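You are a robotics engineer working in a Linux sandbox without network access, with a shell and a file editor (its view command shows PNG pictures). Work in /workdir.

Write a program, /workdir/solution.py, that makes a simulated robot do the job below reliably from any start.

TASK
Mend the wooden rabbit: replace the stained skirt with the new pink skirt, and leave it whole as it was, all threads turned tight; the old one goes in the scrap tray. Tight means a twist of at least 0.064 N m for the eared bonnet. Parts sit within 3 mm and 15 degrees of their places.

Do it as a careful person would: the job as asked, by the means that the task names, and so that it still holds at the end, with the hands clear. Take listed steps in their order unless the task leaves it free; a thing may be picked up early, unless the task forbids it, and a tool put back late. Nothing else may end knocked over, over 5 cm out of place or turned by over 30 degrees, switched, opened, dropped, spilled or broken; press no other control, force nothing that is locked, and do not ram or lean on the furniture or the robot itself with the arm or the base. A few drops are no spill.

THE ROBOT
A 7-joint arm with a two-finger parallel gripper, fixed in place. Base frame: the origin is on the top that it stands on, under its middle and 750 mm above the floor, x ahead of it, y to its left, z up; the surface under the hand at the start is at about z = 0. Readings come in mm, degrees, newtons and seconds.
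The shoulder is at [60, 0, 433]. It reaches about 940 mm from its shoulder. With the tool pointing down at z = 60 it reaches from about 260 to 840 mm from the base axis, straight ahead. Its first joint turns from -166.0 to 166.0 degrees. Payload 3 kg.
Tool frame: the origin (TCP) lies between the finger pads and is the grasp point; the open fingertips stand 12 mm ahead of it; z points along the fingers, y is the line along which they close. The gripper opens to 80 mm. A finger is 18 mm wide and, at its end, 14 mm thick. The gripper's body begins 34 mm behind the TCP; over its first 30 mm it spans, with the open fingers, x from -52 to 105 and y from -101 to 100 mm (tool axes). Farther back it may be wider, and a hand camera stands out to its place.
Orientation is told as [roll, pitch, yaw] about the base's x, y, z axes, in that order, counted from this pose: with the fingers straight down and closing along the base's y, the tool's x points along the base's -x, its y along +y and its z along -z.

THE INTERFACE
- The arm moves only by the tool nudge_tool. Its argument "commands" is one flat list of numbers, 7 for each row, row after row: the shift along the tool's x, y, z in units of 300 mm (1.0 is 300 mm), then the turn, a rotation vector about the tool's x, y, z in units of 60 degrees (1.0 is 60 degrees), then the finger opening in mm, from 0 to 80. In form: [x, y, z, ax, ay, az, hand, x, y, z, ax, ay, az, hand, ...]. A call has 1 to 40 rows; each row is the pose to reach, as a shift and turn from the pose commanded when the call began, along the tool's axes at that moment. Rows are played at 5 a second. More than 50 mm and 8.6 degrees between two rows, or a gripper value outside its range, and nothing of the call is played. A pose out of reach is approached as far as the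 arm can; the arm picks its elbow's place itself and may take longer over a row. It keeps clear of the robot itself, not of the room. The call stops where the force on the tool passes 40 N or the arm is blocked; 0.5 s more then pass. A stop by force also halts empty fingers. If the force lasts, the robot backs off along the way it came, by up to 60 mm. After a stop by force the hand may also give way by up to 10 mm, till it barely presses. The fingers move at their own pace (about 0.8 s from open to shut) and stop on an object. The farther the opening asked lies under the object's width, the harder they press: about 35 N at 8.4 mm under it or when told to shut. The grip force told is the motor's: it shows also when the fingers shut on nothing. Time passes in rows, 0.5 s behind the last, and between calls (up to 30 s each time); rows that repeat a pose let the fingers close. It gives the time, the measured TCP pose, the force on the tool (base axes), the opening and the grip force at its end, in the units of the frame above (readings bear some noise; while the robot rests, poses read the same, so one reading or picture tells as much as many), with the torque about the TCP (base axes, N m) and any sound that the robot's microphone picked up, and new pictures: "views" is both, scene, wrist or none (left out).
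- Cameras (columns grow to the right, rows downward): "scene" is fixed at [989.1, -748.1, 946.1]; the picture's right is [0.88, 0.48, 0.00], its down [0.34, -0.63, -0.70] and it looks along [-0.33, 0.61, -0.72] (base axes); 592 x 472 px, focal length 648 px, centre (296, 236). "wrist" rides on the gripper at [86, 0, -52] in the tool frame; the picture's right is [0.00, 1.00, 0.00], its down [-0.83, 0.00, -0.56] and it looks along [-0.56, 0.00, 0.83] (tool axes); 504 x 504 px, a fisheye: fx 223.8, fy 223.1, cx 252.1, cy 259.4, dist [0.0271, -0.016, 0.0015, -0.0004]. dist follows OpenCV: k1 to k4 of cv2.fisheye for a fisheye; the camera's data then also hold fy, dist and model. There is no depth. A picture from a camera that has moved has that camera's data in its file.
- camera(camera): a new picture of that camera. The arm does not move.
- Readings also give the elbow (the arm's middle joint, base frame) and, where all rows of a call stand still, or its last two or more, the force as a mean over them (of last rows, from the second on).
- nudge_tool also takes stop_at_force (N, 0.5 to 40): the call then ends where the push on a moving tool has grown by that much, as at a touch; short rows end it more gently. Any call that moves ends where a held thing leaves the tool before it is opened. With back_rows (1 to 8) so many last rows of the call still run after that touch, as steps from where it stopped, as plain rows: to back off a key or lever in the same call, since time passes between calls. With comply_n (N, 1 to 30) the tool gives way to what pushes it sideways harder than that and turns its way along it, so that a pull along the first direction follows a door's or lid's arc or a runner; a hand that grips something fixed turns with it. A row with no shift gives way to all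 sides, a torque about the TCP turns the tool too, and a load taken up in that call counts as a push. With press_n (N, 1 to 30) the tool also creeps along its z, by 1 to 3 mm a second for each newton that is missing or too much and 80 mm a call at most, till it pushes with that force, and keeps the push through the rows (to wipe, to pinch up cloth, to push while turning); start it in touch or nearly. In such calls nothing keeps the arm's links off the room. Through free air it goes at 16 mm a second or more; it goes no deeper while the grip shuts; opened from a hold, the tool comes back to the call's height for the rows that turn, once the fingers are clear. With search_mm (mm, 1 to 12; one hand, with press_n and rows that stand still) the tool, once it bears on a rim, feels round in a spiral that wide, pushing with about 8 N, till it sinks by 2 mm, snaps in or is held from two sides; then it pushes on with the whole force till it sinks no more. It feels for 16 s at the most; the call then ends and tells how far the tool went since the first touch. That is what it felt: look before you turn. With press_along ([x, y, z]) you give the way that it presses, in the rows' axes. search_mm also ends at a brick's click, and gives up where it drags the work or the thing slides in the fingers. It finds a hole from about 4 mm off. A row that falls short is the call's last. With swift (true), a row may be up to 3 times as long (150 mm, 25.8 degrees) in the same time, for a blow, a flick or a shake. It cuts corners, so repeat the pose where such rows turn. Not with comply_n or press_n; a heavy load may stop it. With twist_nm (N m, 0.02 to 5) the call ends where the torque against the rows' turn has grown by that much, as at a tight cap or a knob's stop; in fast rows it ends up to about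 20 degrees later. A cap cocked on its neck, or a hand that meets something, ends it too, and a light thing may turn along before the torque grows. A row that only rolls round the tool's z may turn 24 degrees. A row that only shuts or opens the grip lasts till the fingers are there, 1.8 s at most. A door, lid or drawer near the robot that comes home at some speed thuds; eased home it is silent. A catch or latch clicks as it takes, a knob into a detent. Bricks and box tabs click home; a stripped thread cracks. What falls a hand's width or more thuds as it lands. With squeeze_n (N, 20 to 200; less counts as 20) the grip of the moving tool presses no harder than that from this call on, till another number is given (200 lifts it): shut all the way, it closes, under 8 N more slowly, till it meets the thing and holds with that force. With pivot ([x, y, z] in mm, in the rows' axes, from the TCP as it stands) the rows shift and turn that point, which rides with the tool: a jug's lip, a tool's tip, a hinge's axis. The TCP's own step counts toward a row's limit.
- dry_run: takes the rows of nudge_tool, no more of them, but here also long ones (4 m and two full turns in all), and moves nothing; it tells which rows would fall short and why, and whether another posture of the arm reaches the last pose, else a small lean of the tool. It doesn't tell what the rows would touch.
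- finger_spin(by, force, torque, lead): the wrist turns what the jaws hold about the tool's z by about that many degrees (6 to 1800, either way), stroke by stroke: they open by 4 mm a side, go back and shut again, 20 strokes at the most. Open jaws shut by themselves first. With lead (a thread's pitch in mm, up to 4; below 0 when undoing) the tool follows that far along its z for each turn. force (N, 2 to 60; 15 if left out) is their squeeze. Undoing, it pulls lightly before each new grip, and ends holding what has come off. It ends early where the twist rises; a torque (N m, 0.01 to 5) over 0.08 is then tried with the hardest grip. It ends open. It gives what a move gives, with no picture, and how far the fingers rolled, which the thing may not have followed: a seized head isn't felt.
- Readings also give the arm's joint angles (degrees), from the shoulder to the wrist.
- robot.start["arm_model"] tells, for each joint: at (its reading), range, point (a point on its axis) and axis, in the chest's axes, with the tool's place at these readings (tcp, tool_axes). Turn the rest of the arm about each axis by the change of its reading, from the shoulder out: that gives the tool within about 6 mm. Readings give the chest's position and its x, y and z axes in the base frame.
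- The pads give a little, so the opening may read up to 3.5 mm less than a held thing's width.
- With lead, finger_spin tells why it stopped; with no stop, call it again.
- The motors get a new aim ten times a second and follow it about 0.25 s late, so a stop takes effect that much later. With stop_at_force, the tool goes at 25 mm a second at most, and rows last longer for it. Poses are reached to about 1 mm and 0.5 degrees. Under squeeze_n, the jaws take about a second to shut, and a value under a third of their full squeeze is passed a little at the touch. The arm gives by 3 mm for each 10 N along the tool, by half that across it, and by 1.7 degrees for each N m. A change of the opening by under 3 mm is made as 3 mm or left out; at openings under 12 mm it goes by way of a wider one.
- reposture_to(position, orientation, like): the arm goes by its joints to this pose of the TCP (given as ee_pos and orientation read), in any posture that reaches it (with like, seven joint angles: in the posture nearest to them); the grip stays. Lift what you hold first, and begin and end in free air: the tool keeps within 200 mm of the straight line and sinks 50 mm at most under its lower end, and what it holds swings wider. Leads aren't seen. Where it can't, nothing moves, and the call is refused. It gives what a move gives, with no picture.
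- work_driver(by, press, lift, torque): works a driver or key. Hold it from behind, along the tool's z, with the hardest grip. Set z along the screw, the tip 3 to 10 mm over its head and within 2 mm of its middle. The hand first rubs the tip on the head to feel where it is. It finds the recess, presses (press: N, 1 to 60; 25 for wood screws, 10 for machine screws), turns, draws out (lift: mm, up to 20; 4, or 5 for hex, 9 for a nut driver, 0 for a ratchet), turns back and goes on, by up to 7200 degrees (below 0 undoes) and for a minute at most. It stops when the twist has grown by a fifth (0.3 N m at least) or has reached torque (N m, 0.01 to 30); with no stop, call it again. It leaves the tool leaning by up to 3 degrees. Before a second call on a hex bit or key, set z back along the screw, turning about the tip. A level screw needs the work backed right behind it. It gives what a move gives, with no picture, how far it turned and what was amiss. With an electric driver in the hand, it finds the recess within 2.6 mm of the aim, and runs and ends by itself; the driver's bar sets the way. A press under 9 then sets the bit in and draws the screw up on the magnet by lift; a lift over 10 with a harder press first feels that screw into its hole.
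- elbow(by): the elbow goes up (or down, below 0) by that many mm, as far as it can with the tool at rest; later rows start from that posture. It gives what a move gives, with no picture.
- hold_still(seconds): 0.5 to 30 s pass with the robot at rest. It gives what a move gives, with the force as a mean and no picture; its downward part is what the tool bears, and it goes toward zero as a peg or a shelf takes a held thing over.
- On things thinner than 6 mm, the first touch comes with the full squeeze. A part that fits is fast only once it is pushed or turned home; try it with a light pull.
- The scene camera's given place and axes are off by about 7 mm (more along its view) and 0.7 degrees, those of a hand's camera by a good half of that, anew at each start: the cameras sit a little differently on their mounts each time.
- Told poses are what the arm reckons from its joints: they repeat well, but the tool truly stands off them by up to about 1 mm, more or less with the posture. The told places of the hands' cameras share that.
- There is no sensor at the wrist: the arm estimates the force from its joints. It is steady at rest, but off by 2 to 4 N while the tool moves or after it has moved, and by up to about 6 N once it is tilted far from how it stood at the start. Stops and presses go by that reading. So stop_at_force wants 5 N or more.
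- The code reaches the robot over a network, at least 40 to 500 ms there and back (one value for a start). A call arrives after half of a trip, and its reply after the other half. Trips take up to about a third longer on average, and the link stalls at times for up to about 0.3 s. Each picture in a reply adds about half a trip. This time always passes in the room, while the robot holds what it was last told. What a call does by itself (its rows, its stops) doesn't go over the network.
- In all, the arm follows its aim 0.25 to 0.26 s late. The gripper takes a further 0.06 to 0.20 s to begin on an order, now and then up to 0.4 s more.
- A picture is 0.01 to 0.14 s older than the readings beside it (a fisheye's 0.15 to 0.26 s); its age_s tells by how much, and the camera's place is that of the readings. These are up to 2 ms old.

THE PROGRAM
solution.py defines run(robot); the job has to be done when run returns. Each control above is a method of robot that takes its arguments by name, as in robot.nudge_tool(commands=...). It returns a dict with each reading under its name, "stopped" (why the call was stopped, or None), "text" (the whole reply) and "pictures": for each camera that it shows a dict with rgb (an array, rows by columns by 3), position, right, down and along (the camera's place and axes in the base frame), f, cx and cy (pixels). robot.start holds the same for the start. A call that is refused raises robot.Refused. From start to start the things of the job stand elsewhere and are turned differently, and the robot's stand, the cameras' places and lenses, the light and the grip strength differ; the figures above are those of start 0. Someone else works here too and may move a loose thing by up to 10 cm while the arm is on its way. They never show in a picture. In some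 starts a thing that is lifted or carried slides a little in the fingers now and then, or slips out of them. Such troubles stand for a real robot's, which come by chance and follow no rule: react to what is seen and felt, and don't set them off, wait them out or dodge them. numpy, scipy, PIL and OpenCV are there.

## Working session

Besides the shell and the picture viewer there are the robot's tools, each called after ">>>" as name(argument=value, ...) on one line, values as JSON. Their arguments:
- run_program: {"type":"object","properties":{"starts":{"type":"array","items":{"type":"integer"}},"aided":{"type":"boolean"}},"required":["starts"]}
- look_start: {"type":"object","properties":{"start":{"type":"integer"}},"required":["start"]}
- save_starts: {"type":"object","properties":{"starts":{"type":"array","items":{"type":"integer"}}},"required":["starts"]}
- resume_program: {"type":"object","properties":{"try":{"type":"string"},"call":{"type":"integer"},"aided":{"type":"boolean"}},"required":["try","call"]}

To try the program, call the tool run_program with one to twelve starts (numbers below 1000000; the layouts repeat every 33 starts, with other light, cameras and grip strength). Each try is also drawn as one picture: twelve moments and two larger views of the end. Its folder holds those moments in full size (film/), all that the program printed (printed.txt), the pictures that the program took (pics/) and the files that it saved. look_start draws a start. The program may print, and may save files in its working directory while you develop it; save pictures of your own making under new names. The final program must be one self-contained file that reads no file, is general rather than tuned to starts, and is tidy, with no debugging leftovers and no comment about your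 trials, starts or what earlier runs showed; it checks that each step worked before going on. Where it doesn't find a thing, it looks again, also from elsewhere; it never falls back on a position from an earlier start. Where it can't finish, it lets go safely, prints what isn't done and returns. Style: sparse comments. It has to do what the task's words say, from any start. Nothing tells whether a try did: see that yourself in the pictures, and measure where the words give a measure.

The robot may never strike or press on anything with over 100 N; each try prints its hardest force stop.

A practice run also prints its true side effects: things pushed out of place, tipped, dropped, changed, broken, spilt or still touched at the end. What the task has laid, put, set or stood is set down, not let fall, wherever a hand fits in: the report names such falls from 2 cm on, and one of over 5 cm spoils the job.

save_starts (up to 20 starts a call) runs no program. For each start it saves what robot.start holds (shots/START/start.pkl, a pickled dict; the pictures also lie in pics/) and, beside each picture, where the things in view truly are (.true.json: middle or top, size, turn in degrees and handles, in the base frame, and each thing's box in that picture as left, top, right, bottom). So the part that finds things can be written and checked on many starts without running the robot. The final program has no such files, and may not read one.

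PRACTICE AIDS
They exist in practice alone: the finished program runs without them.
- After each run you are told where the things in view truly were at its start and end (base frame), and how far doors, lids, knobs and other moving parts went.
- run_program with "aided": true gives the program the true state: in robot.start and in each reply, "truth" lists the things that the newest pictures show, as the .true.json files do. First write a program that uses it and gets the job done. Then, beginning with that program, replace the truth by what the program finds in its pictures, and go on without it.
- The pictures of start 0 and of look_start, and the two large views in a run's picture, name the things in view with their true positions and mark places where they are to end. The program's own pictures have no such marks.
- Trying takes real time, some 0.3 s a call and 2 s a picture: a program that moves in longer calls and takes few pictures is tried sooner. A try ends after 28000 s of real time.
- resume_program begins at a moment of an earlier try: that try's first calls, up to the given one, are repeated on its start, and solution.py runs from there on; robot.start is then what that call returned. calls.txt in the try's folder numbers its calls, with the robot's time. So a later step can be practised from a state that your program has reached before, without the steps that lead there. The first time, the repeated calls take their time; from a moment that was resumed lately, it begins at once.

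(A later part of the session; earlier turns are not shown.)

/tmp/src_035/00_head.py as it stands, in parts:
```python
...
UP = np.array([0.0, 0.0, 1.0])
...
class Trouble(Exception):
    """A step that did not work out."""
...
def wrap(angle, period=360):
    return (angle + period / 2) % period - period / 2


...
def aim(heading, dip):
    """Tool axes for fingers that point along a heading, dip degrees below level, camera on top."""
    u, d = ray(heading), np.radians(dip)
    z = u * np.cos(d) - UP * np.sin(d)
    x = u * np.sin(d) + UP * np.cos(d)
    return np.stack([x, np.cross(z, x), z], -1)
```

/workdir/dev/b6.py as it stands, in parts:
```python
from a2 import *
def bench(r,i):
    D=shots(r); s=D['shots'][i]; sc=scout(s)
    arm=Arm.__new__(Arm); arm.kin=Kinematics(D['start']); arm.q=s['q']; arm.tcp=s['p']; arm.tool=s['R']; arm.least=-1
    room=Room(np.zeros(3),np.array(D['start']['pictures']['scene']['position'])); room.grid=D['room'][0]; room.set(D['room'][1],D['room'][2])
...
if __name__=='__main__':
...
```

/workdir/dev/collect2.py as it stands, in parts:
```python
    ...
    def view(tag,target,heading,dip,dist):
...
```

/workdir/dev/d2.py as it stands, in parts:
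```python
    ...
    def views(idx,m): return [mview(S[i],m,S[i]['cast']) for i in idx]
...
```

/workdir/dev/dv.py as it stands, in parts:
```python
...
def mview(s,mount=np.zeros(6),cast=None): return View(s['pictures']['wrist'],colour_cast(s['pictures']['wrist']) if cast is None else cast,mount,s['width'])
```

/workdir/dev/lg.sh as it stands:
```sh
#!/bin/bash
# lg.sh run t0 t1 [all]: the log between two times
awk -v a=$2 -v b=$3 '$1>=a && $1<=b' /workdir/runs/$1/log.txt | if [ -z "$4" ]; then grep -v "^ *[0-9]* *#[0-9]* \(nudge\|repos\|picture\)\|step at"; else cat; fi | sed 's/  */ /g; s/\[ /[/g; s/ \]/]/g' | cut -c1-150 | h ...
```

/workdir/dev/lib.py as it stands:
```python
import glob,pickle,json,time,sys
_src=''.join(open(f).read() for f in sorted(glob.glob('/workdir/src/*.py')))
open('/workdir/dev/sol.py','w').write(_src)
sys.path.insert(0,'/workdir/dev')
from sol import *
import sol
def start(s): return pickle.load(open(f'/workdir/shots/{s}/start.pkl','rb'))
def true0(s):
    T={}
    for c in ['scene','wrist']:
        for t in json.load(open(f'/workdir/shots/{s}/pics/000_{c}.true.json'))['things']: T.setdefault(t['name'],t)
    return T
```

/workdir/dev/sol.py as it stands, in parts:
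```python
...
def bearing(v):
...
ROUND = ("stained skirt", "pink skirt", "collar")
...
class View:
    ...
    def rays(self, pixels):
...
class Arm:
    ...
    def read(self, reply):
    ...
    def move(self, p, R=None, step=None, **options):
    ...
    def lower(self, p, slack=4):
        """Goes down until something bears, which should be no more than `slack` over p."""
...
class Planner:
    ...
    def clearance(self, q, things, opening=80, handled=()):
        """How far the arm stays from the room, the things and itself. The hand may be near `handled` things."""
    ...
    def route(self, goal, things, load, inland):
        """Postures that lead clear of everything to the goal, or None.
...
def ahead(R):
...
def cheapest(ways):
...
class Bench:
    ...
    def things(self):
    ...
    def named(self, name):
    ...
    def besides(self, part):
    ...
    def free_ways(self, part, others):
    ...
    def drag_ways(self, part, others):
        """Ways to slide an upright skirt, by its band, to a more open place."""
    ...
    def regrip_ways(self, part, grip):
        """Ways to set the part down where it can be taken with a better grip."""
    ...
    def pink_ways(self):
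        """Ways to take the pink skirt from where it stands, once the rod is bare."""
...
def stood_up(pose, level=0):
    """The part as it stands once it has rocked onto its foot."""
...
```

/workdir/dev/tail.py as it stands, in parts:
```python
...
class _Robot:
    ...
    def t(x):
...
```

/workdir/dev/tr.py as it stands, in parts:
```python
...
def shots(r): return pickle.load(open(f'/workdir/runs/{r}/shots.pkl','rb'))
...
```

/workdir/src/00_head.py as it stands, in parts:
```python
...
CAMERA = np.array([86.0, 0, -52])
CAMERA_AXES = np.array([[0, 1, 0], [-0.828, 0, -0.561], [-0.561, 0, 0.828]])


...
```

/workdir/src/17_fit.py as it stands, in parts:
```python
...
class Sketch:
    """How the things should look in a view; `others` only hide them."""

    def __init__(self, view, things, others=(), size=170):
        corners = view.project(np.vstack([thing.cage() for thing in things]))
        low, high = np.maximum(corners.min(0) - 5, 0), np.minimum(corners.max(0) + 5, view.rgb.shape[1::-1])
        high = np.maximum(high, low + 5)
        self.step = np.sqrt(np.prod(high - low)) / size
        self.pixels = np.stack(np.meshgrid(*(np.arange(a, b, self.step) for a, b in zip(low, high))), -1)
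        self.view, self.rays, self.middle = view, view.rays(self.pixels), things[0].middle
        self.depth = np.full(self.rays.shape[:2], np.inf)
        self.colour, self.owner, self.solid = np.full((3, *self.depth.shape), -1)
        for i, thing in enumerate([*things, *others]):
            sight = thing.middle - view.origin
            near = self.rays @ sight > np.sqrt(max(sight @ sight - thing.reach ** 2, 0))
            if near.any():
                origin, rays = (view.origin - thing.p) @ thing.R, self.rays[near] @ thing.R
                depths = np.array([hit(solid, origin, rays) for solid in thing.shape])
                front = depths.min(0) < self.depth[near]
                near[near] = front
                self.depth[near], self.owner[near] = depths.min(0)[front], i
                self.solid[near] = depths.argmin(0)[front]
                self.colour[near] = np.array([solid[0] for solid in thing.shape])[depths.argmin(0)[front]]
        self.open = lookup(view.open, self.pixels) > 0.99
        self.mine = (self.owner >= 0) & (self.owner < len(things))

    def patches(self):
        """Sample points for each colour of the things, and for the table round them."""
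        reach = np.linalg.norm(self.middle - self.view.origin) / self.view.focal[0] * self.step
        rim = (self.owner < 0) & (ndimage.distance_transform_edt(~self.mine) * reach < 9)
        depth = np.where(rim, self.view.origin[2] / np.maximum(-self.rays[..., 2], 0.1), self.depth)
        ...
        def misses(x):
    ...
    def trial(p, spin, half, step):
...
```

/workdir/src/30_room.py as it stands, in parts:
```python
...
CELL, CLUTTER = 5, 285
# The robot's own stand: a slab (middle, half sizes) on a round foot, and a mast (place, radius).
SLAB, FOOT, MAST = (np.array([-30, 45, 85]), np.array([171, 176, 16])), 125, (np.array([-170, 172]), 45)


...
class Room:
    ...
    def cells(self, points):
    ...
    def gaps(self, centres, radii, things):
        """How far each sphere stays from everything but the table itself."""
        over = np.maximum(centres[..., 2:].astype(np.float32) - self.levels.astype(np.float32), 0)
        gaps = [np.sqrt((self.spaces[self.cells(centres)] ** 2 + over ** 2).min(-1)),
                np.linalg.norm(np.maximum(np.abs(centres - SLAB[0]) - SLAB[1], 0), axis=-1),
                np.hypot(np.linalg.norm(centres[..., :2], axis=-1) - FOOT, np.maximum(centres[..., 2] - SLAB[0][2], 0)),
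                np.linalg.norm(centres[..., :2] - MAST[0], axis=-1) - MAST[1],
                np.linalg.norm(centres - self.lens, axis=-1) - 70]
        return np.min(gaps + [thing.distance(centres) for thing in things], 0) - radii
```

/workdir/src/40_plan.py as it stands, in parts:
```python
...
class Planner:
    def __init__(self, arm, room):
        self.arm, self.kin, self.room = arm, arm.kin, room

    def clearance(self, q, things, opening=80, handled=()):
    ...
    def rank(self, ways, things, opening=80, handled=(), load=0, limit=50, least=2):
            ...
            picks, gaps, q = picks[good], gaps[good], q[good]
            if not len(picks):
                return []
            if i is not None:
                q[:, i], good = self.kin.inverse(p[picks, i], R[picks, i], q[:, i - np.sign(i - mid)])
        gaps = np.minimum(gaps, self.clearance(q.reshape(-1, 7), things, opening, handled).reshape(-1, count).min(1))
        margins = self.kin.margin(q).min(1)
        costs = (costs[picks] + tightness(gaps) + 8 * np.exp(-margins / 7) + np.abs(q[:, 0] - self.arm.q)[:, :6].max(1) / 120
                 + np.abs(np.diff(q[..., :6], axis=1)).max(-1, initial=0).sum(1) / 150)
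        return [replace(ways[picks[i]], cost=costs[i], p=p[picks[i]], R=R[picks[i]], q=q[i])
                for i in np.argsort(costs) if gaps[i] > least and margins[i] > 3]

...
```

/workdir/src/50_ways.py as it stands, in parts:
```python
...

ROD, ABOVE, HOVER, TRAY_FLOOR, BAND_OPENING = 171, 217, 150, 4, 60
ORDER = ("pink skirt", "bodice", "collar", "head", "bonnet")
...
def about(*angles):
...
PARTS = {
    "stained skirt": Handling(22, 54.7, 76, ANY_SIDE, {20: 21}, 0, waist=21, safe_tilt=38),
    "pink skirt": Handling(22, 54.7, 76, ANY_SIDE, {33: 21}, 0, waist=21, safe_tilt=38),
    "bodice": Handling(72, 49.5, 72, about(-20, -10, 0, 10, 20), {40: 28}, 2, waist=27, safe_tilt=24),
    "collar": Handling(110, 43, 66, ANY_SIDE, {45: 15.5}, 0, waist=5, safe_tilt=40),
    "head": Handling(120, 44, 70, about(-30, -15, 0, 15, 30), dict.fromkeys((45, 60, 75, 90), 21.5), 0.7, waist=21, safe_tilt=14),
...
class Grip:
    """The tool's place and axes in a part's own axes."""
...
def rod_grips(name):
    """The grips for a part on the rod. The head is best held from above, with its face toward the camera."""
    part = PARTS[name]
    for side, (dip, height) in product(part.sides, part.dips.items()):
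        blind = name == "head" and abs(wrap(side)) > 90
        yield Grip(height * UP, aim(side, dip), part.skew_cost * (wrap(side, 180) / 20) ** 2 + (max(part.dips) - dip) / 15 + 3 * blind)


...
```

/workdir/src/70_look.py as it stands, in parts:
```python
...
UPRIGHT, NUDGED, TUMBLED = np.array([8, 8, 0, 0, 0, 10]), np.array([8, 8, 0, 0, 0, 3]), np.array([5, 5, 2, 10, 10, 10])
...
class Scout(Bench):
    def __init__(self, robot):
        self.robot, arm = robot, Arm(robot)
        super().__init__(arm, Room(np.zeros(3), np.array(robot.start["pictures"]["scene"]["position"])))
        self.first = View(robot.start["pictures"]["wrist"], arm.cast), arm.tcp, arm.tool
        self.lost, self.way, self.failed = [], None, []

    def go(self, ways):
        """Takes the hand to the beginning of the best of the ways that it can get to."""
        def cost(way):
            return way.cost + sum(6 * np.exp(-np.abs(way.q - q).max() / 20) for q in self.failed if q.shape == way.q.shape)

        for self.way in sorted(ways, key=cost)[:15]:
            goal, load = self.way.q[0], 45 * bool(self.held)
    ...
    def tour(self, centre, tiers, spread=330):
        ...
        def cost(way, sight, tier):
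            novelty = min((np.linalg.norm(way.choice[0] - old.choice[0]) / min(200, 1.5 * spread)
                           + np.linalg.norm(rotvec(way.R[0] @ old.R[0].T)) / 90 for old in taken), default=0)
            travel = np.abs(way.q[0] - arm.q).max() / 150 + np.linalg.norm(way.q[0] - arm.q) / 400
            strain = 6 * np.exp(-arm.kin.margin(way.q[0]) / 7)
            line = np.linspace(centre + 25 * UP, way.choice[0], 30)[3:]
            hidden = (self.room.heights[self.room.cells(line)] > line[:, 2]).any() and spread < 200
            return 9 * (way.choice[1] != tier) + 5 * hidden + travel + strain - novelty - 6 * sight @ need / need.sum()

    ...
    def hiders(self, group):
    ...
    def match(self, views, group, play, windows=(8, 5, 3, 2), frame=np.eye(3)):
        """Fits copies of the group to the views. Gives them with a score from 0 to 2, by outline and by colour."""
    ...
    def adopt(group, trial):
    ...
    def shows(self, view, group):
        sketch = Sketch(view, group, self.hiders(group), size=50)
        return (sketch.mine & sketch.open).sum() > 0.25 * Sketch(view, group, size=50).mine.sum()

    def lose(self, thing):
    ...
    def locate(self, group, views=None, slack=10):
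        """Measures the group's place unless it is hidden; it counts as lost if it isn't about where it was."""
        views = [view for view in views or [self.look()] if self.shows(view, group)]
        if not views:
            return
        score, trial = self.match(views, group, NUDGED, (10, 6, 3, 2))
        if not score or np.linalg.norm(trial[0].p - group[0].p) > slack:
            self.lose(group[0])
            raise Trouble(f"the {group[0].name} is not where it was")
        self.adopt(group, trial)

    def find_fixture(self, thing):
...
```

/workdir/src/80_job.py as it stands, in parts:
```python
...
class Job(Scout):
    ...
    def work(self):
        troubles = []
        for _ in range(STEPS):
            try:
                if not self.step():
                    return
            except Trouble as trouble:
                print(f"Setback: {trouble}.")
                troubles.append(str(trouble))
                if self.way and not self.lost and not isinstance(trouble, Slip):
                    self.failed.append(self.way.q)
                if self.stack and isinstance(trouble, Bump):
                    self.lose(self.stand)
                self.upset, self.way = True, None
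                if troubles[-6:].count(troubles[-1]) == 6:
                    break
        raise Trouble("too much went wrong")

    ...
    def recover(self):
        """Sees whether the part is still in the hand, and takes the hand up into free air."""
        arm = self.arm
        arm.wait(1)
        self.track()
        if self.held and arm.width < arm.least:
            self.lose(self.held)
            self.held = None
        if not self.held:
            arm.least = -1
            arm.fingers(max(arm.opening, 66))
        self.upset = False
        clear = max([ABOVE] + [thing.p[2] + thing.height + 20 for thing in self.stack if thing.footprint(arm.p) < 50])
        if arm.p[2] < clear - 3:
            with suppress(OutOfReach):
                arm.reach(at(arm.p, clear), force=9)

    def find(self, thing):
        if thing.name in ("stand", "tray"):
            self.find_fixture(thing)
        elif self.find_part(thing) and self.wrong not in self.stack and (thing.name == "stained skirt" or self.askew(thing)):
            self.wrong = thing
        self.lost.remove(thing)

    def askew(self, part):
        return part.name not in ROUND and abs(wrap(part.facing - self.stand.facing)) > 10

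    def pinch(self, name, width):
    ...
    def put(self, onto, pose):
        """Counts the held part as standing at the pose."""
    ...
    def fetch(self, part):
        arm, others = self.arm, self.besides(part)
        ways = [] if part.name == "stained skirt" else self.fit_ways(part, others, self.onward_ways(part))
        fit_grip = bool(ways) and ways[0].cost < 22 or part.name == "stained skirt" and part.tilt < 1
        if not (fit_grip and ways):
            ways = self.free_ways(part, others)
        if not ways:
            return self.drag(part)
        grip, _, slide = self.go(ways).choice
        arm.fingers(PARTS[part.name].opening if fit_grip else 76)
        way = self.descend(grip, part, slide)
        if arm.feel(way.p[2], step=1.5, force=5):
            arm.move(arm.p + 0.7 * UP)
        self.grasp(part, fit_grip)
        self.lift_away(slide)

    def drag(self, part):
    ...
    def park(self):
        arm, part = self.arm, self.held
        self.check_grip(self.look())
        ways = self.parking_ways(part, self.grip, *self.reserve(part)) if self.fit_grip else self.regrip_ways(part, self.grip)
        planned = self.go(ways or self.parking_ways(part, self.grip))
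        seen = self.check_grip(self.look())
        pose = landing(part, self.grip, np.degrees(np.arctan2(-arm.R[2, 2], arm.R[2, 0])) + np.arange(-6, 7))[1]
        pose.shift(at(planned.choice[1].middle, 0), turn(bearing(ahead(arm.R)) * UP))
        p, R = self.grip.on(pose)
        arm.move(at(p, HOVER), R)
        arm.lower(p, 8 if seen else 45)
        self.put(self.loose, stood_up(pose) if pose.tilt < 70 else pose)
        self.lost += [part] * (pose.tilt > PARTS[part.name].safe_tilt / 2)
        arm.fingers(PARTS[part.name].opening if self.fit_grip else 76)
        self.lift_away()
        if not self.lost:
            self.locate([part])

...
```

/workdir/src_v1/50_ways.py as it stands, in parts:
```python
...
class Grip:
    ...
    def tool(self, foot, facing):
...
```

```bash
cd /workdir/dev; grep -n "def out" -A3 *.py | head; ls ../view | head -5; sed -n 140,231p ../src/17_fit.py
```

```text
shape.py:35:def outline2(sk):
shape.py-36-    found, cross = [], cv2.getStructuringElement(cv2.MORPH_CROSS, (3, 3)); self=sk
shape.py-37-    for colour in np.unique(self.colour[self.mine]):
shape.py-38-        patch = (self.colour == colour) & self.mine
--
sol.py:424:    def outline(self):
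sol.py-425-        """Points where a colour ends: their places, outward normals in the picture, and owners."""
sol.py-426-        found, cross = [], cv2.getStructuringElement(cv2.MORPH_CROSS, (3, 3))
sol.py-427-        for colour in np.unique(self.colour[self.mine]):
--
a.png
b.png
b1.png
b3.png
b5.png
    score, seen, full = np.zeros(len(shifts)), np.zeros(len(shifts)), 1e-6
    for view in views:
        patches = [patch for patch in Sketch(view, group, others, size=55).patches() if rim or patch[0] != TABLE]
        for colour, weight, points in patches:
            image = view.likeness(colour)
            if bulk and colour != TABLE:
                image = (1 - bulk) * image + bulk * (1 - view.likeness(TABLE))
            values, visible = view.sample(image, points + shifts[:, None])
            weight = weight / sum(patch[1] for patch in patches)
            score += weight * (values * visible).mean(1)
            seen += weight * visible.mean(1)
            full += weight
    return score / np.maximum(seen, 0.5 * min(full, 1) + 1e-6)


def square(half, step):
    side = np.arange(-half, half + step / 2, step)
    return np.stack(np.meshgrid(side, side, [0.0], indexing="ij"), -1)[:, :, 0]


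def sightings(views, thing, colour, centre, reach, count):
    """The places where the table shows most of one of the thing's colours."""
    grid = square(reach, 5) + at(centre, min(thing.height / 3, 15) if thing.name != "stand" else 5)
    values, seen = np.moveaxis([view.sample(view.likeness(colour), grid) for view in views], 1, 0)
    share = (values * seen).sum(0) / np.maximum(seen.sum(0), 0.6 * len(views))
    share = ndimage.gaussian_filter(share, thing.radius / 12) - 0.5 * ndimage.gaussian_filter(share, thing.radius / 4)
    peaks = (share == ndimage.maximum_filter(share, 9)) & (share > 0.02)
    return [at(p, thing.p[2]) for p in grid[peaks][np.argsort(-share[peaks])[:count]]]


def search(views, group, centre, reach, others=(), count=6):
    """Moves an upright group to where it is most like the views; tells how like."""
    lead = group[0]

    def trial(p, spin, half, step):
        moved = [thing.copy().shift(at(p - lead.p, 0), turn(spin * UP), lead.p) for thing in group]
        shifts = square(half, step).reshape(-1, 3)
        scores = resemblance(views, moved, others, shifts)
        return scores.max(), tuple(moved[0].p + shifts[scores.argmax()]), spin

    spins = range(0, 180, 15) if lead.name == "tray" else [0] if lead.name in ROUND else range(0, 360, 20)
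    rough = range(0, 180, 45) if lead.name == "tray" else [0]
    trials = [trial(p, spin, 24, 4) for p in sightings(views, lead, lead.colours[0], centre, reach, count) for spin in rough]
    if not trials:
        return 0
    score, p, spin = max(trial(np.array(max(trials)[1]), spin, 12, 2) for spin in spins)
    by, pivot = at(p - lead.p, 0), lead.p
    for thing in group:
        thing.shift(by, turn(spin * UP), pivot)
    return score


def attitudes(part, tilts, step):
    """Axes for a part that leans by one of the tilts, in every direction and with every side down."""
    for tilt in tilts:
        level = tilt in (0, 180)
        rolls = [0] if level or part.name in ROUND else range(0, 360, 180 if part.name == "bonnet" else step)
        headings = [0] if level and part.name in ROUND else range(0, 360, step // (1 + (len(rolls) < 3)))
        for heading, roll in product(headings, rolls):
            yield Rotation.from_euler("ZYZ", (heading, tilt, roll), degrees=True).as_matrix()


def likest(views, part, places, axes, others, half, step):
    """The part resting near each of the places with each of the axes; the one most like the views first."""
    shifts, trials = square(half, step).reshape(-1, 3), []
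    for place, R in product(places, axes):
        trial = part.resting(place, R)
        scores = resemblance(views, [trial], others, shifts, bulk=0.5)
        trials.append((scores.max(), trial.shift(shifts[scores.argmax()])))
    return [trial for _, trial in sorted(trials, key=lambda pair: -pair[0])]


def head_attitudes(views, middle, count=5):
    """Axes for a head at this middle, with scores, by where its dark bore and eyes and its muzzle show."""
    axes = Rotation.random(30000, random_state=0).as_matrix()
    scores = np.zeros(len(axes))
    for view in views:
        light, scale = view.tone[..., 2], view.focal[0] / np.linalg.norm(middle - view.origin)
        dark = np.clip((cv2.GaussianBlur(light, (0, 0), 6 * scale) - cv2.GaussianBlur(light, (0, 0), 1.5 * scale)) / 0.4, 0, 1)
        for mark in np.array([(0, 0, -20), (0, 0, 20), (19.5, 10, 8), (19.5, -10, 8)]):
            points = middle + axes @ mark
            values, seen = view.sample(dark, points[None])
            front = (unit(points - middle) * unit(view.origin - points)).sum(1)
            scores += seen[0] * np.clip(4 * front - 1.2, 0, 1) * (values[0] - 0.3)
        grey = np.maximum(view.likeness(GREY), view.likeness(WHITE)) - view.likeness(TABLE)
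        for mark in np.array([(27, 4, -4), (27, -4, -4), (26, 0, -8), (27, 0, 0)]):
            values, seen = view.sample(grey, (middle + axes @ mark)[None])
            scores += 0.2 * seen[0] * values[0] * (np.linalg.norm(np.cross(axes @ mark, unit(middle - view.origin)), axis=1) > 24)
    for _ in range(count):
        best = scores.argmax()
        yield scores[best], axes[best]
        scores[(axes * axes[best]).sum((1, 2)) > 2.6] = -np.inf
```

View /workdir/view/m.png

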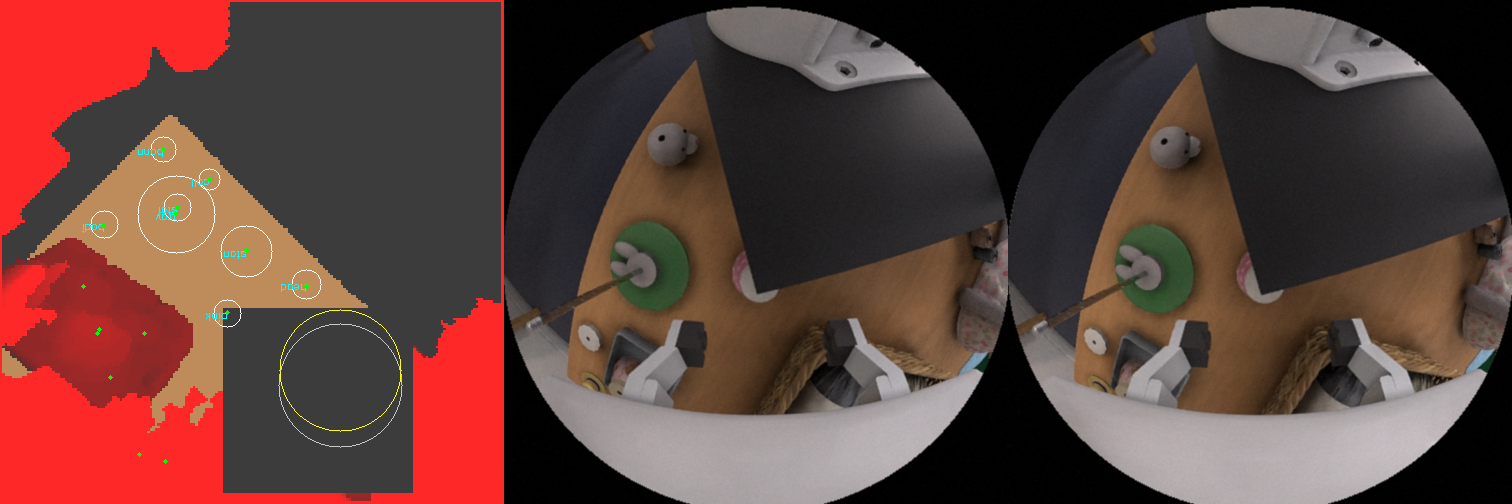

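```bash
cd /workdir/dev; cat tr.py | head -30; cat ../src/12_shapes.py; python - <<'E'
import glob,re
L={}
for f in sorted(glob.glob('/workdir/runs/*/shots.pkl')):
    r=f.split('/')[-2]; L[int(r.split('start')[1])%33]=r
print(L)
E
```

```text
from dv import *
def shots(r): return pickle.load(open(f'/workdir/runs/{r}/shots.pkl','rb'))
if __name__=='__main__':
  for r in sys.argv[1:]:
    S=shots(r); last={}; print('==',r)
    for i,s in enumerate(S['shots']):
        for t in s['truth'] or []:
            if t['name'] in('rabbit stand','eared bonnet'):
                k=(round(t['yaw']-90),tuple(t['centre'][:2]),t['foot_top_z'][0])
                if last.get(t['name'])!=k: print(i,s['n'],t['name'][:8],k)
                last[t['name']]=k


# ---------------------------------------------------------------- the things of the job

TABLE, GREEN, GREY, WHITE, PINK, BLUE, YELLOW, STAINED, BEIGE, SLATE, PURPLE, DARK, STEEL = range(13)
# Logarithms of red to green, of blue to green, and of the brightness to the table's.
TONES = {TABLE: (0.26, -0.37, 0), GREEN: (-0.39, -0.44, -0.45), GREY: (0.05, -0.04, 0), WHITE: (0.02, -0.05, 0.4),
         PINK: (0.39, 0.1, 0), BLUE: (-0.42, 0.3, -0.1), YELLOW: (0.1, -0.44, 0), STAINED: (0.19, -0.06, -0.2),
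         BEIGE: (0.07, -0.16, 0), SLATE: (-0.04, 0.02, -0.35)}


def drum(colour, low, high, foot, top=None):
    flare = 0 if top is None else top - foot
    return colour, low * UP, np.diag([1.0, 1, high - low]), (foot ** 2, 2 * foot * flare, flare ** 2), (0, 1)


def blob(colour, centre, radii, spin=(0, 0, 0), span=(-1, 1)):
    return colour, np.array(centre, float), turn(spin) * radii, (1, 0, -1), span


def pair(colour, centre, radii, spin=(0, 0, 0)):
    return [blob(colour, np.multiply(centre, (1, s, 1)), radii, np.multiply(spin, (s, 1, s))) for s in (1, -1)]


def slat(centre, radii, spin):
    return SLATE, np.array(centre, float), turn(spin) * radii, (1, 0, 0), (-1, 1)


def bore(height):
    return drum(DARK, -0.05, height + 0.05, 3.4)


def skirt(cloth, lining):
    return [drum(cloth, 0.1, 14, 28), drum(cloth, 14, 38.3, 28, 20.1), drum(lining, 0, 1, 27), drum(lining, 38.3, 50, 17.4), bore(50)]


# Solids in each thing's own axes: x to its front, z up from the middle of its foot.
SHAPES = {
    "stand": [drum(GREEN, 0, 9.2, 52), drum(GREY, 9, 22, 18.6), *pair(GREY, (25.5, 11.8, 16.8), (18.2, 8.4, 5)),
              drum(STEEL, 22, 169.3, 3), drum(STEEL, 169.3, 171, 3, 2.2)],
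    "stained skirt": skirt(STAINED, BEIGE),
    "pink skirt": skirt(PINK, WHITE),
    "bodice": [drum(BLUE, 0, 26.8, 16, 17.8), drum(BLUE, 26.8, 38, 17.8, 12.6), bore(38),
               *pair(BLUE, (0, 19.6, 28.2), (6.6, 5.9, 7)),
               *pair(GREY, (6, 21.2, 20.2), (4.8, 4.3, 13.5), (0, -31, 0)),
               *pair(GREY, (16.8, 14.9, 11.6), (10.4, 5.3, 3.5), (0, 0, -36))],
    "collar": [drum(WHITE, 0, 10, 21.2), bore(10)],
    "head": [blob(GREY, (0, 0, 20.45), (22.6, 22.6, 24), span=(-0.852, 0.815)), bore(40),
             blob(WHITE, (17.9, 0, 15.6), (12.5, 11.8, 9.2)), blob(PINK, (29.3, 0, 15), (2.3, 3, 2.5)),
             *pair(DARK, (18.4, 9.4, 27.7), (2.6, 2.6, 2.6))],
    "ball": [blob(GREY, (0, 0, 20), (22.9, 22.9, 22.9))],
    "bonnet": [drum(YELLOW, 0, 3.1, 27), drum(PURPLE, 3.1, 7.9, 15.6), drum(YELLOW, 7.9, 17.4, 14.8),
               drum(YELLOW, 17.4, 21.5, 14.8, 11.9), *pair(GREY, (0, 9.4, 42), (3.6, 6.9, 24.7), (-9, 0, 0)),
               *pair(PINK, (2.1, 9.7, 43.7), (2, 4.3, 18), (-9, 0, 0))],
    "tray": [slat((0, 0, 2), (2, 50, 59), (0, 90, 0)),
             *(slat((0, y, 11), (12, 2.5, 59), (0, 90, 0)) for y in (-48.5, 48.5)),
             *(slat((x, 0, 11), (2.5, 12, 49), (90, 0, 0)) for x in (-58.5, 58.5))],
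}
SIZES = {"stand": (52, 171), "stained skirt": (28, 50), "pink skirt": (28, 50), "bodice": (29, 38),
         "collar": (22, 10), "head": (31, 40), "ball": (31, 40), "bonnet": (27, 66), "tray": (78, 22)}
# How far each part leans when it lies on its side.
LYING = {"stained skirt": (90, 107), "pink skirt": (90, 107), "bodice": (35, 65, 90, 115, 145), "collar": (90,),
         "head": (90,), "bonnet": (113,)}
ROUND = ("stained skirt", "pink skirt", "collar")


def surface(shape):
    rings = [(ray(np.arange(0, 360, 20)) * np.sqrt(max(a + b * z + c * z * z, 0)) + z * UP) @ axes.T + centre
             for _, centre, axes, (a, b, c), span in shape for z in np.linspace(*span, 7)]
    return np.vstack(rings)


SURFACES = {name: surface(shape) for name, shape in SHAPES.items()}


class Thing:
    def __init__(self, name, p, facing=0):
        self.name, self.shape = name, SHAPES[name]
        self.radius, self.height = SIZES[name]
        self.colours = list(dict.fromkeys(solid[0] for solid in self.shape))[:1 + ("skirt" in name)]
        self.reach = np.hypot(self.radius, self.height / 2) + 1
        self.p, self.R = np.array(p, float), turn(facing * UP)

    @property
    def middle(self):
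        return self.p + self.R[:, 2] * self.height / 2

    @property
    def facing(self):
        return bearing(self.R[:, 0])

    @property
    def tilt(self):
        return float(np.degrees(np.arccos(np.clip(self.R[2, 2], -1, 1))))

    def cage(self):
        ring = ray(np.arange(0, 360, 30)) * self.radius
        return np.vstack([ring, ring + self.height * UP]) @ self.R.T + self.p

    def footprint(self, points):
        """How far beside the thing the points lie."""
        x, y, _ = np.moveaxis((points - self.middle) @ turn(self.facing * UP), -1, 0)
        return np.maximum(np.abs(x) - 60, np.abs(y) - 50) if self.name == "tray" else np.hypot(x, y) - self.radius

    def distance(self, points):
        x, y, z = np.moveaxis((points - self.p) @ self.R, -1, 0)
        if self.name == "tray":
            return np.hypot(np.abs(np.maximum(np.abs(x) - 58.5, np.abs(y) - 48.5)), np.maximum(z - 20.5, 0)) - 1.5
        bulk = [(52, 10), (42, 22), (3, 171)] if self.name == "stand" else [(self.radius, self.height)]
        return np.min([np.hypot(np.maximum(np.hypot(x, y) - radius, 0), np.maximum(np.maximum(z - height, -z), 0))
                       for radius, height in bulk], 0)

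    def shift(self, by, spin=np.eye(3), pivot=0):
        self.p, self.R = spin @ (self.p - pivot) + pivot + by, spin @ self.R
        return self

    def copy(self):
        return copy.copy(self)

    def resting(self, place, R):
        """A copy with the axes R, its middle over the place and its lowest point at the place's height."""
        thing = self.copy()
        thing.p, thing.R = place - at(R[:, 2] * self.height / 2, (SURFACES[self.name] @ R[2]).min()), R
        return thing
{0: '035_start0', 12: '035_start12', 30: '035_start30', 1: '036_start1', 10: '036_start10', 11: '035_start11', 13: '035_start13', 15: '036_start15', 16: '036_start16', 18: '035_start18', 20: '017_start20', 25: '018_start25', 7: '036_start7', 8: '035_start8', 2: '035_start2', 3: '036_start3', 4: '035_start4', 5: '036_start5', 6: '036_start6', 14: '036_start14', 17: '036_start17', 19: '036_start19', 9: '036_start9'}
```

```bash
cd /workdir/dev; cat d5.py; cat dv.py | head -12; timeout 300 python d5.py 2>&1 | cut -c1-200 | tail -40
```

```text
from map import *
import glob,re
for f in sorted(glob.glob('/workdir/runs/03[456]_start*/shots.pkl')):
    r=f.split('/')[-2]; D=shots(r); o=[]; last=None
    for s in D['shots']:
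        if s['held'] and s['held'][0]=='bodice':
            t=[t for t in s['truth'] or [] if t['name']=='blue bodice']
            if not t: continue
            h=bearing(ahead(s['R'])); dip=np.degrees(np.arctan2(-s['R'][2,2],s['R'][2,0]))
            g=s['grip'][1]; k=(round(bearing(ahead(g))),round(wrap(h-t[0]['yaw']+90)/3)*3,round(s['width']))
            if k!=last: o.append('%d/%d w%d'%k)
            last=k
    print(r[2:],' '.join(o[:9]))
import sys; sys.path.insert(0,'/workdir/dev')
from lib import *
from vz import load,out,tile
np.set_printoptions(precision=2,suppress=True,linewidth=170)
NAMES={'rabbit stand':'stand','pink skirt':'pink skirt','stained skirt':'stained skirt','blue bodice':'bodice','ruff collar':'collar','wooden rabbit head':'head','eared bonnet':'bonnet'}
def tthings(truth):
    T={}
    for t in truth:
        n=NAMES.get(t['name'])
        if n:
            f=t['yaw']-90; off={'bodice':4.0,'head':3.7}.get(n,0)
            T[n]=Thing(n,at(np.array(t['centre'])-off*ray(f),t['foot_top_z'][0]),f)
4_start0 180/180 w50 -180/-180 w50
4_start10 0/0 w50
4_start11 180/-180 w50 -179/-180 w50 -180/180 w50 179/180 w50
4_start12 -10/-9 w50 -9/-9 w49
4_start13 0/0 w50 1/0 w50
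4_start15 -180/-180 w50 -179/-180 w50
4_start16 180/-180 w50 -179/-180 w50 170/171 w49
4_start18 -180/180 w50 180/180 w50
4_start2 -10/-9 w50 -10/-12 w49
4_start30 -170/-171 w49 -171/-171 w49 -170/-171 w49
4_start4 170/168 w49 170/171 w49 170/168 w49 170/171 w49 169/171 w49
4_start8 -10/-9 w50
5_start0 0/0 w50 180/180 w50 179/180 w50 180/180 w50
5_start10 0/0 w50 -1/0 w50
5_start11 -180/-180 w50 -179/-180 w50 180/-180 w50 -180/-180 w50
5_start12 10/9 w49 10/12 w49 10/9 w49 10/9 w50 9/9 w50 0/0 w50 1/0 w50
5_start13 0/0 w50 1/0 w50 0/0 w50
5_start15 -10/-9 w50 -9/-9 w50
5_start16 180/-180 w50 -179/-180 w50
5_start18 -180/-177 w50 -178/-177 w50 -180/180 w50 180/-180 w50
5_start2 -10/-9 w50 -9/-9 w50 -20/-30 w43 -20/-27 w43 -10/-9 w50 -9/-9 w50
5_start30 -10/-12 w49 -10/-9 w49 170/171 w49
5_start4 170/171 w49
5_start8 -10/-9 w50 -8/-9 w50 0/0 w50
6_start1 10/12 w50
6_start10 0/0 w50 1/0 w50 0/0 w50
6_start14 
6_start15 -10/-9 w50 -9/-9 w50
6_start16 -10/-9 w50 -9/-9 w50 160/132 w34 158/132 w34 -10/3 w49 -9/-6 w49 0/0 w50 -1/0 w50
6_start17 0/0 w50 1/0 w50 0/0 w50
6_start19 10/12 w49 11/12 w49 -27/-24 w52 -28/-30 w52 145/-177 w42 146/147 w42 10/9 w50 10/9 w49 -20/-33 w42
6_start3 10/9 w50 9/9 w50
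6_start5 
6_start6 -20/-57 w34 -21/-60 w34 -160/-147 w42 160/144 w42 0/0 w50 1/0 w50 160/147 w42 -20/-27 w44 160/114 w34
6_start7 0/0 w50 1/0 w50 0/0 w50 0/3 w50 2/3 w50
6_start9 0/0 w50
```

```bash
cd /workdir; cp -r src /tmp/src_036; python - <<'E'
import re
def sub(f,a,b,n=1):
    s=open('src/'+f).read(); assert s.count(a)==n,(f,a,s.count(a)); open('src/'+f,'w').write(s.replace(a,b))
slab='''# The robot's own stand: a slab (middle, half sizes) on a round foot, and a mast (place, radius).
SLAB, FOOT, MAST = (np.array([-30, 45, 85]), np.array([171, 176, 16])), 125, (np.array([-170, 172]), 45)
'''
sub('30_room.py',slab,'')
sub('00_head.py','''[-0.561, 0, 0.828]])
''','''[-0.561, 0, 0.828]])
'''+slab)
sub('17_fit.py','''    """How the things should look in a view; `others` only hide them."""''','''    """How the things should look in a view; `others` and the robot's slab only hide them."""''')
sub('17_fit.py','''                self.colour[near] = np.array([solid[0] for solid in thing.shape])[depths.argmin(0)[front]]
''','''                self.colour[near] = np.array([solid[0] for solid in thing.shape])[depths.argmin(0)[front]]
            if thing is things[-1]:
                self.whole = (self.owner >= 0).sum()
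        faces = (SLAB[0] + np.outer((-1, 1), SLAB[1]) - view.origin) / (self.rays[..., None, :] + 1e-9)
        enter, leave = faces.min(-2).max(-1), faces.max(-2).min(-1)
        slab = (enter > 0) & (enter < np.minimum(leave, self.depth))
        self.depth[slab], self.owner[slab], self.colour[slab] = enter[slab], len(things), -1
''')
sub('17_fit.py','''                self.solid[near] = depths.argmin(0)[front]
''','')
sub('17_fit.py','self.colour, self.owner, self.solid = np.full((3, *self.depth.shape), -1)','self.colour, self.owner = np.full((2, *self.depth.shape), -1)')
sub('70_look.py','0.25 * Sketch(view, group, size=50).mine.sum()','0.25 * sketch.whole')
sub('70_look.py','''        """Measures the group's place unless it is hidden; it counts as lost if it isn't about where it was."""''',
'''        """Measures the group's place unless it is hidden; it counts as lost if it isn't about where it was.

        If it was missed from here before and then found in the same place, something unknown hides it."""''')
sub('70_look.py','''        if not score or np.linalg.norm(trial[0].p - group[0].p) > slack:
            self.lose(group[0])
            raise Trouble(f"the {group[0].name} is not where it was")
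        self.adopt(group, trial)
''','''        miss = np.r_[group[0].p / 4, views[0].origin / 40]
        if score and np.linalg.norm(trial[0].p - group[0].p) <= slack:
            self.adopt(group, trial)
        elif len(views) > 1 or all(np.linalg.norm(miss - old) > 1 for old in self.misses):
            self.misses.append(miss)
            self.lose(group[0])
            raise Trouble(f"the {group[0].name} is not where it was")
''')
sub('70_look.py','self.lost, self.way, self.failed = [], None, []','self.lost, self.misses, self.way = [], [], None')
sub('70_look.py','''        def cost(way):
            return way.cost + sum(6 * np.exp(-np.abs(way.q - q).max() / 20) for q in self.failed if q.shape == way.q.shape)

        for self.way in sorted(ways, key=cost)[:15]:''','''        for self.way in cheapest(ways)[:15]:''')
sub('70_look.py','return 9 * (way.choice[1] != tier) + 5 * hidden + travel','return 9 * (way.choice[1] != tier) + 5 * hidden + self.planner.shunned(way.q) + travel')
sub('70_look.py','''            return 9 * (way.choice[1] != tier) + 5 * hidden + self.planner.shunned(way.q) + travel + strain - novelty - 6 * sight @ need / need.sum()''',
'''            return (9 * (way.choice[1] != tier) + 5 * hidden + self.planner.shunned(way.q) + travel + strain
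                    - novelty - 6 * sight @ need / need.sum())''')
sub('40_plan.py','''        self.arm, self.kin, self.room = arm, arm.kin, room
''','''        self.arm, self.kin, self.room, self.failed = arm, arm.kin, room, []

    def shunned(self, q):
        """The cost of postures like those of a way that has failed."""
        return sum(9 * np.exp(-np.abs(q - old)[..., :6].max((-1, -2)) / 20) for old in self.failed if old.shape == q.shape[-2:])
''')
sub('40_plan.py','''                 + np.abs(np.diff(q[..., :6], axis=1)).max(-1, initial=0).sum(1) / 150)''','''                 + np.abs(np.diff(q[..., :6], axis=1)).max(-1, initial=0).sum(1) / 150 + self.shunned(q))''')
sub('80_job.py','self.failed.append(self.way.q)','self.planner.failed.append(self.way.q)')
sub('30_room.py','''        """How far each sphere stays from everything but the table itself."""''','''        """How far each sphere stays from everything but the table itself. The map is rough, so a gap to it counts less."""''')
sub('30_room.py','''        gaps = [np.sqrt((self.spaces[self.cells(centres)] ** 2 + over ** 2).min(-1)),''','''        gaps = [0.6 * np.sqrt((self.spaces[self.cells(centres)] ** 2 + over ** 2).min(-1)) + 0.4 * radii,''')
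sub('50_ways.py','about(-20, -10, 0, 10, 20), {40: 28}, 2,','about(-10, 0, 10, 75, 90, 105), {40: 28}, 3,')
sub('50_ways.py','''        yield Grip(height * UP, aim(side, dip), part.skew_cost * (wrap(side, 180) / 20) ** 2 + (max(part.dips) - dip) / 15 + 3 * blind)''',
'''        skew = min(part.skew_cost * (wrap(side, 180) / 20) ** 2, 3)
        yield Grip(height * UP, aim(side, dip), skew + (max(part.dips) - dip) / 15 + 3 * blind)''')
sub('50_ways.py','ROD, ABOVE, HOVER, TRAY_FLOOR, BAND_OPENING = 171, 217, 150, 4, 60','ROD, ABOVE, HOVER, TRAY_FLOOR, BAND_OPENING, BODICE_DEPTH = 171, 217, 150, 4, 60, 34')
sub('80_job.py','''        arm = self.arm
        try:
            self.pinch(part.name, fit_grip and PARTS[part.name].width)
        except Trouble:
            self.lost += [part] * (part in self.loose)
            raise
        across = arm.tool[:, 1]
''','''        arm, across = self.arm, self.arm.tool[:, 1]
        sideways = part.name == "bodice" and abs(across @ part.R[:, 0]) > 0.7
        try:
            self.pinch(part.name, fit_grip and (BODICE_DEPTH if sideways else PARTS[part.name].width))
        except Trouble:
            self.lost += [part] * (part in self.loose)
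            raise
''')
sub('80_job.py','''            self.held = None
        if not self.held:''','''            self.held = None
        if self.held and self.held.name == "bodice" and arm.width < 2 * arm.least - 3:
            self.fit_grip = False  # it has twisted off its shoulders
        if not self.held:''')
sub('80_job.py','''        fit_grip = bool(ways) and ways[0].cost < 22 or part.name == "stained skirt" and part.tilt < 1
        if not (fit_grip and ways):
            ways = self.free_ways(part, others)
        if not ways:
            return self.drag(part)
        grip, _, slide = self.go(ways).choice
''','''        free = [] if ways and ways[0].cost < 22 else self.free_ways(part, others)
        if not ways and not free:
            return self.drag(part)
        fit_grip = not free or part.name == "stained skirt" and part.tilt < 1
        grip, _, slide = self.go(free or ways).choice
''')
sub('80_job.py','''        arm.lower(p, 8 if seen else 45)
        self.put(self.loose, stood_up(pose) if pose.tilt < 70 else pose)
        self.lost += [part] * (pose.tilt > PARTS[part.name].safe_tilt / 2)
''','''        arm.lower(p, 8 if seen else 45)
        arm.move(arm.p + 0.7 * UP)
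        self.put(self.loose, stood_up(pose) if pose.tilt < 70 else pose)
        self.lost += [part] * (pose.tilt > PARTS[part.name].safe_tilt / 2 or not (self.fit_grip or part.name in ROUND))
''')
E
grep -n "\.solid" src/*.py | head; grep -n "gaps(" src/*.py | cut -c1-170; cat dev/lib.py | head -20; cat dev/d4.py
```

```text
src/30_room.py:86:    def gaps(self, centres, radii, things):
src/40_plan.py:37:        arm = self.room.gaps(centres[:, links], radii[links], [*things, *handled])
src/40_plan.py:39:                       self.room.gaps(centres[:, hand], radii[hand], things).min(1),
src/40_plan.py:51:        gaps = self.room.gaps(between(p[picks, :, None] + hand[:, :3] @ R[picks].swapaxes(-1, -2)), hand[:, 3], things)
src/40_plan.py:89:            gap = np.minimum(self.clearance(q, things), self.room.gaps(tcp, load, things))
src/60_bench.py:85:            gaps, space = (self.room.gaps(track + z * UP, part.radius, others) for z in (5, 70))
import glob,pickle,json,time,sys
_src=''.join(open(f).read() for f in sorted(glob.glob('/workdir/src/*.py')))
open('/workdir/dev/sol.py','w').write(_src)
sys.path.insert(0,'/workdir/dev')
from sol import *
import sol
def start(s): return pickle.load(open(f'/workdir/shots/{s}/start.pkl','rb'))
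def true0(s):
    T={}
    for c in ['scene','wrist']:
        for t in json.load(open(f'/workdir/shots/{s}/pics/000_{c}.true.json'))['things']: T.setdefault(t['name'],t)
    return T
from map import *
def hd(w): return round(float(w.cost),1),round(bearing(ahead(w.R[0]))),round(np.degrees(np.arctan2(-w.R[0][2,2],w.R[0][2,0])))
sc,S=bench('035_start15',10); pink=sc.named('pink skirt'); sc.held=None
sc.stack.append(Thing('bonnet',at(sc.stand.p,161),sc.stand.facing))
o=sc.besides(pink); W=sc.drag_ways(pink,o); print(len(W),hd(W[0])); sc.adopt([pink],[W[0].choice[1]])
F=sc.free_ways(pink,o); print(hd(F[0])); sc.loose.remove(pink); sc.held=pink
t=time.time(); Rg=sc.regrip_ways(pink,F[0].choice[0]); print(time.time()-t,[(hd(w),w.choice[1].p.round(),round(w.choice[1].tilt)) for w in Rg[:2]])
sc.adopt([pink],[stood_up(Rg[0].choice[1])]); sc.loose.append(pink); sc.held=None; print([hd(w) for w in sc.pink_ways()[:1]])
while len(sc.stack)>2:
    part=sc.stack[-1]; rod=sc.rod_ways(part)[0]; sc.stack.pop(); sc.held=part
    P=sc.parking_ways(part,rod.choice[0],*sc.reserve(part)); print(part.name,hd(rod),[(hd(w),w.choice[1].p.round()) for w in P[:1]])
    P=P or sc.parking_ways(part,rod.choice[0]); sc.adopt([part],[P[0].choice[1]]); sc.loose.append(part); sc.held=None
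st=sc.stack[1]; rod=sc.rod_ways(st); print('stained',hd(rod[0])); sc.stack.pop(); sc.held=st; print('tray',[hd(w) for w in sc.tray_ways(st,rod[0].choice[0])[:1]])
sc.held=None
for n in ORDER:
    p=sc.named(n); W=sc.fit_ways(p,sc.besides(p),sc.onward_ways(p)); print(n,[hd(w) for w in W[:1]]); sc.loose.remove(p); sc.stack.append(Thing(n,at(sc.stand.p,PARTS[n].seat),sc.stand.facing))
```

```bash
cd /workdir; python - <<'E'
def sub(f,a,b,n=1):
    s=open('src/'+f).read(); assert s.count(a)==n,(f,a,s.count(a)); open('src/'+f,'w').write(s.replace(a,b))
sub('70_look.py','''        miss = np.r_[group[0].p / 4, views[0].origin / 40]
        if score and np.linalg.norm(trial[0].p - group[0].p) <= slack:
            self.adopt(group, trial)
        elif len(views) > 1 or all(np.linalg.norm(miss - old) > 1 for old in self.misses):
            self.misses.append(miss)
''','''        if score and np.linalg.norm(trial[0].p - group[0].p) <= slack:
            self.adopt(group, trial)
        elif len(views) > 1 or not any(np.linalg.norm(group[0].p - p) < 4 and np.linalg.norm(views[0].origin - lens) < 40
                                       for p, lens in self.blind):
            self.missed_from = views[0].origin
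''')
sub('70_look.py','self.lost, self.misses, self.way = [], [], None','self.lost, self.blind, self.missed_from, self.way = [], [], np.zeros(3), None')
sub('80_job.py','''            self.wrong = thing
        self.lost.remove(thing)
''','''            self.wrong = thing
        self.lost.remove(thing)
        self.blind.append((thing.p, self.missed_from))
        self.missed_from = np.zeros(3)
''')
E
cd dev; timeout 500 python d4.py; python - <<'E'
from map import *
sc,S=bench('036_start15',42); s=S[42]; v=mview(s,s['mount'],s['cast']); pink=sc.named('pink skirt')
sk=Sketch(v,[pink],sc.hiders([pink]),size=50); print((sk.mine&sk.open).sum(),sk.whole,sc.shows(v,[pink]))
r=sc.match([v],[pink],NUDGED,(10,6,3,2)); print(r[0],r[1][0].p,pink.p)
E
```

```text
5 (7.3, -103, 65)
(5.5, -7, 90)
1.5951464176177979 [((15.6, -165, 89), array([487., 337.,   0.]), 1), ((15.6, 165, 89), array([487., 337.,   0.]), 1)]
[(3.9, 105, 33)]
bonnet (6.4, 52, 90) [((9.1, 15, 89), array([218.,  82.,   0.]))]
head (6.9, -23, 90) [((14.1, -30, 89), array([262., 382.,   0.]))]
collar (2.0, -116, 45) [((5.8, 120, 45), array([397., 247.,   0.]))]
bodice (5.0, -113, 40) [((6.6, 150, 39), array([337., 457.,   0.]))]
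stained (4.8, -98, 20)
tray [(3.5, 102, 55)]
pink skirt [(3.9, 105, 33)]
bodice []
collar [(3.8, 132, 45)]
head [(14.5, 150, 61)]
bonnet [(13.9, 15, 89)]
550 1063 True
1.1876600255583853 [145.31 225.2    0.  ] [144.97 225.13   0.  ]
```

```bash
cd /workdir; N=12 dev/lg.sh 036_start15 60 76; cd dev; python - <<'E'
from map import *
def hd(w): return round(float(w.cost),1),round(bearing(ahead(w.R[0]))),round(np.degrees(np.arctan2(-w.R[0][2,2],w.R[0][2,0])))
sc,S=bench('036_start15',11); pink=sc.named('pink skirt'); print([t.name for t in sc.things], pink.p)
o=sc.besides(pink); W=sc.drag_ways(pink,o); print(len(W),[hd(w) for w in W[:5]])
for w in W[:3]: print(w.choice[1].p, sc.planner.route(w.q[0],sc.things,0,-999) is not None, sc.planner.clearance(w.q,o,60))
sc,S=bench('036_start15',42); pink=sc.named('pink skirt'); o=sc.besides(pink); W=sc.drag_ways(pink,o); print(len(W),[hd(w) for w in W[:5]]); print(W[0].choice[1].p,sc.planner.clearance(W[0].q,o,60))
sc.adopt([pink],[W[0].choice[1]]); print([hd(w) for w in sc.pink_ways()[:2]]); F=sc.free_ways(pink,o); print([hd(w) for w in F[:2]])
sc.loose.remove(pink); sc.held=pink
Rg=sc.regrip_ways(pink,F[0].choice[0]); print([(hd(w),w.choice[1].p.round(),round(w.choice[1].tilt)) for w in Rg[:2]])
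E
```

```text
 63 went way 5 of 220 cost -5.2 heading -150 dip 55 dq [1 0 -1 0 1 0 0]
 64 FETCH pink skirt cpu 21
 64 DRAG pink skirt cpu 24
 64 no ways
 64 TROUBLE in drag Trouble('the arm finds no clear way')
 64 TROUBLE in fetch Trouble('the arm finds no clear way')
 64 RECOVER cpu 24
 75 FETCH pink skirt cpu 24
 75 DRAG pink skirt cpu 28
 75 no ways
 75 TROUBLE in drag Trouble('the arm finds no clear way')
 75 TROUBLE in fetch Trouble('the arm finds no clear way')
['stand', 'stained skirt', 'bodice', 'collar', 'head', 'bonnet', 'pink skirt', 'tray'] [144.97 225.13   0.  ]
0 []
6 [(5.3, -105, 65), (5.4, -105, 65), (5.4, -105, 65), (5.4, -105, 65), (5.6, -105, 65)]
[196.93 255.13   0.  ] [32.39  4.39  4.36  7.95 21.7  45.47]
[]
[(4.4, -15, 100), (4.4, -15, 100)]
[]
```

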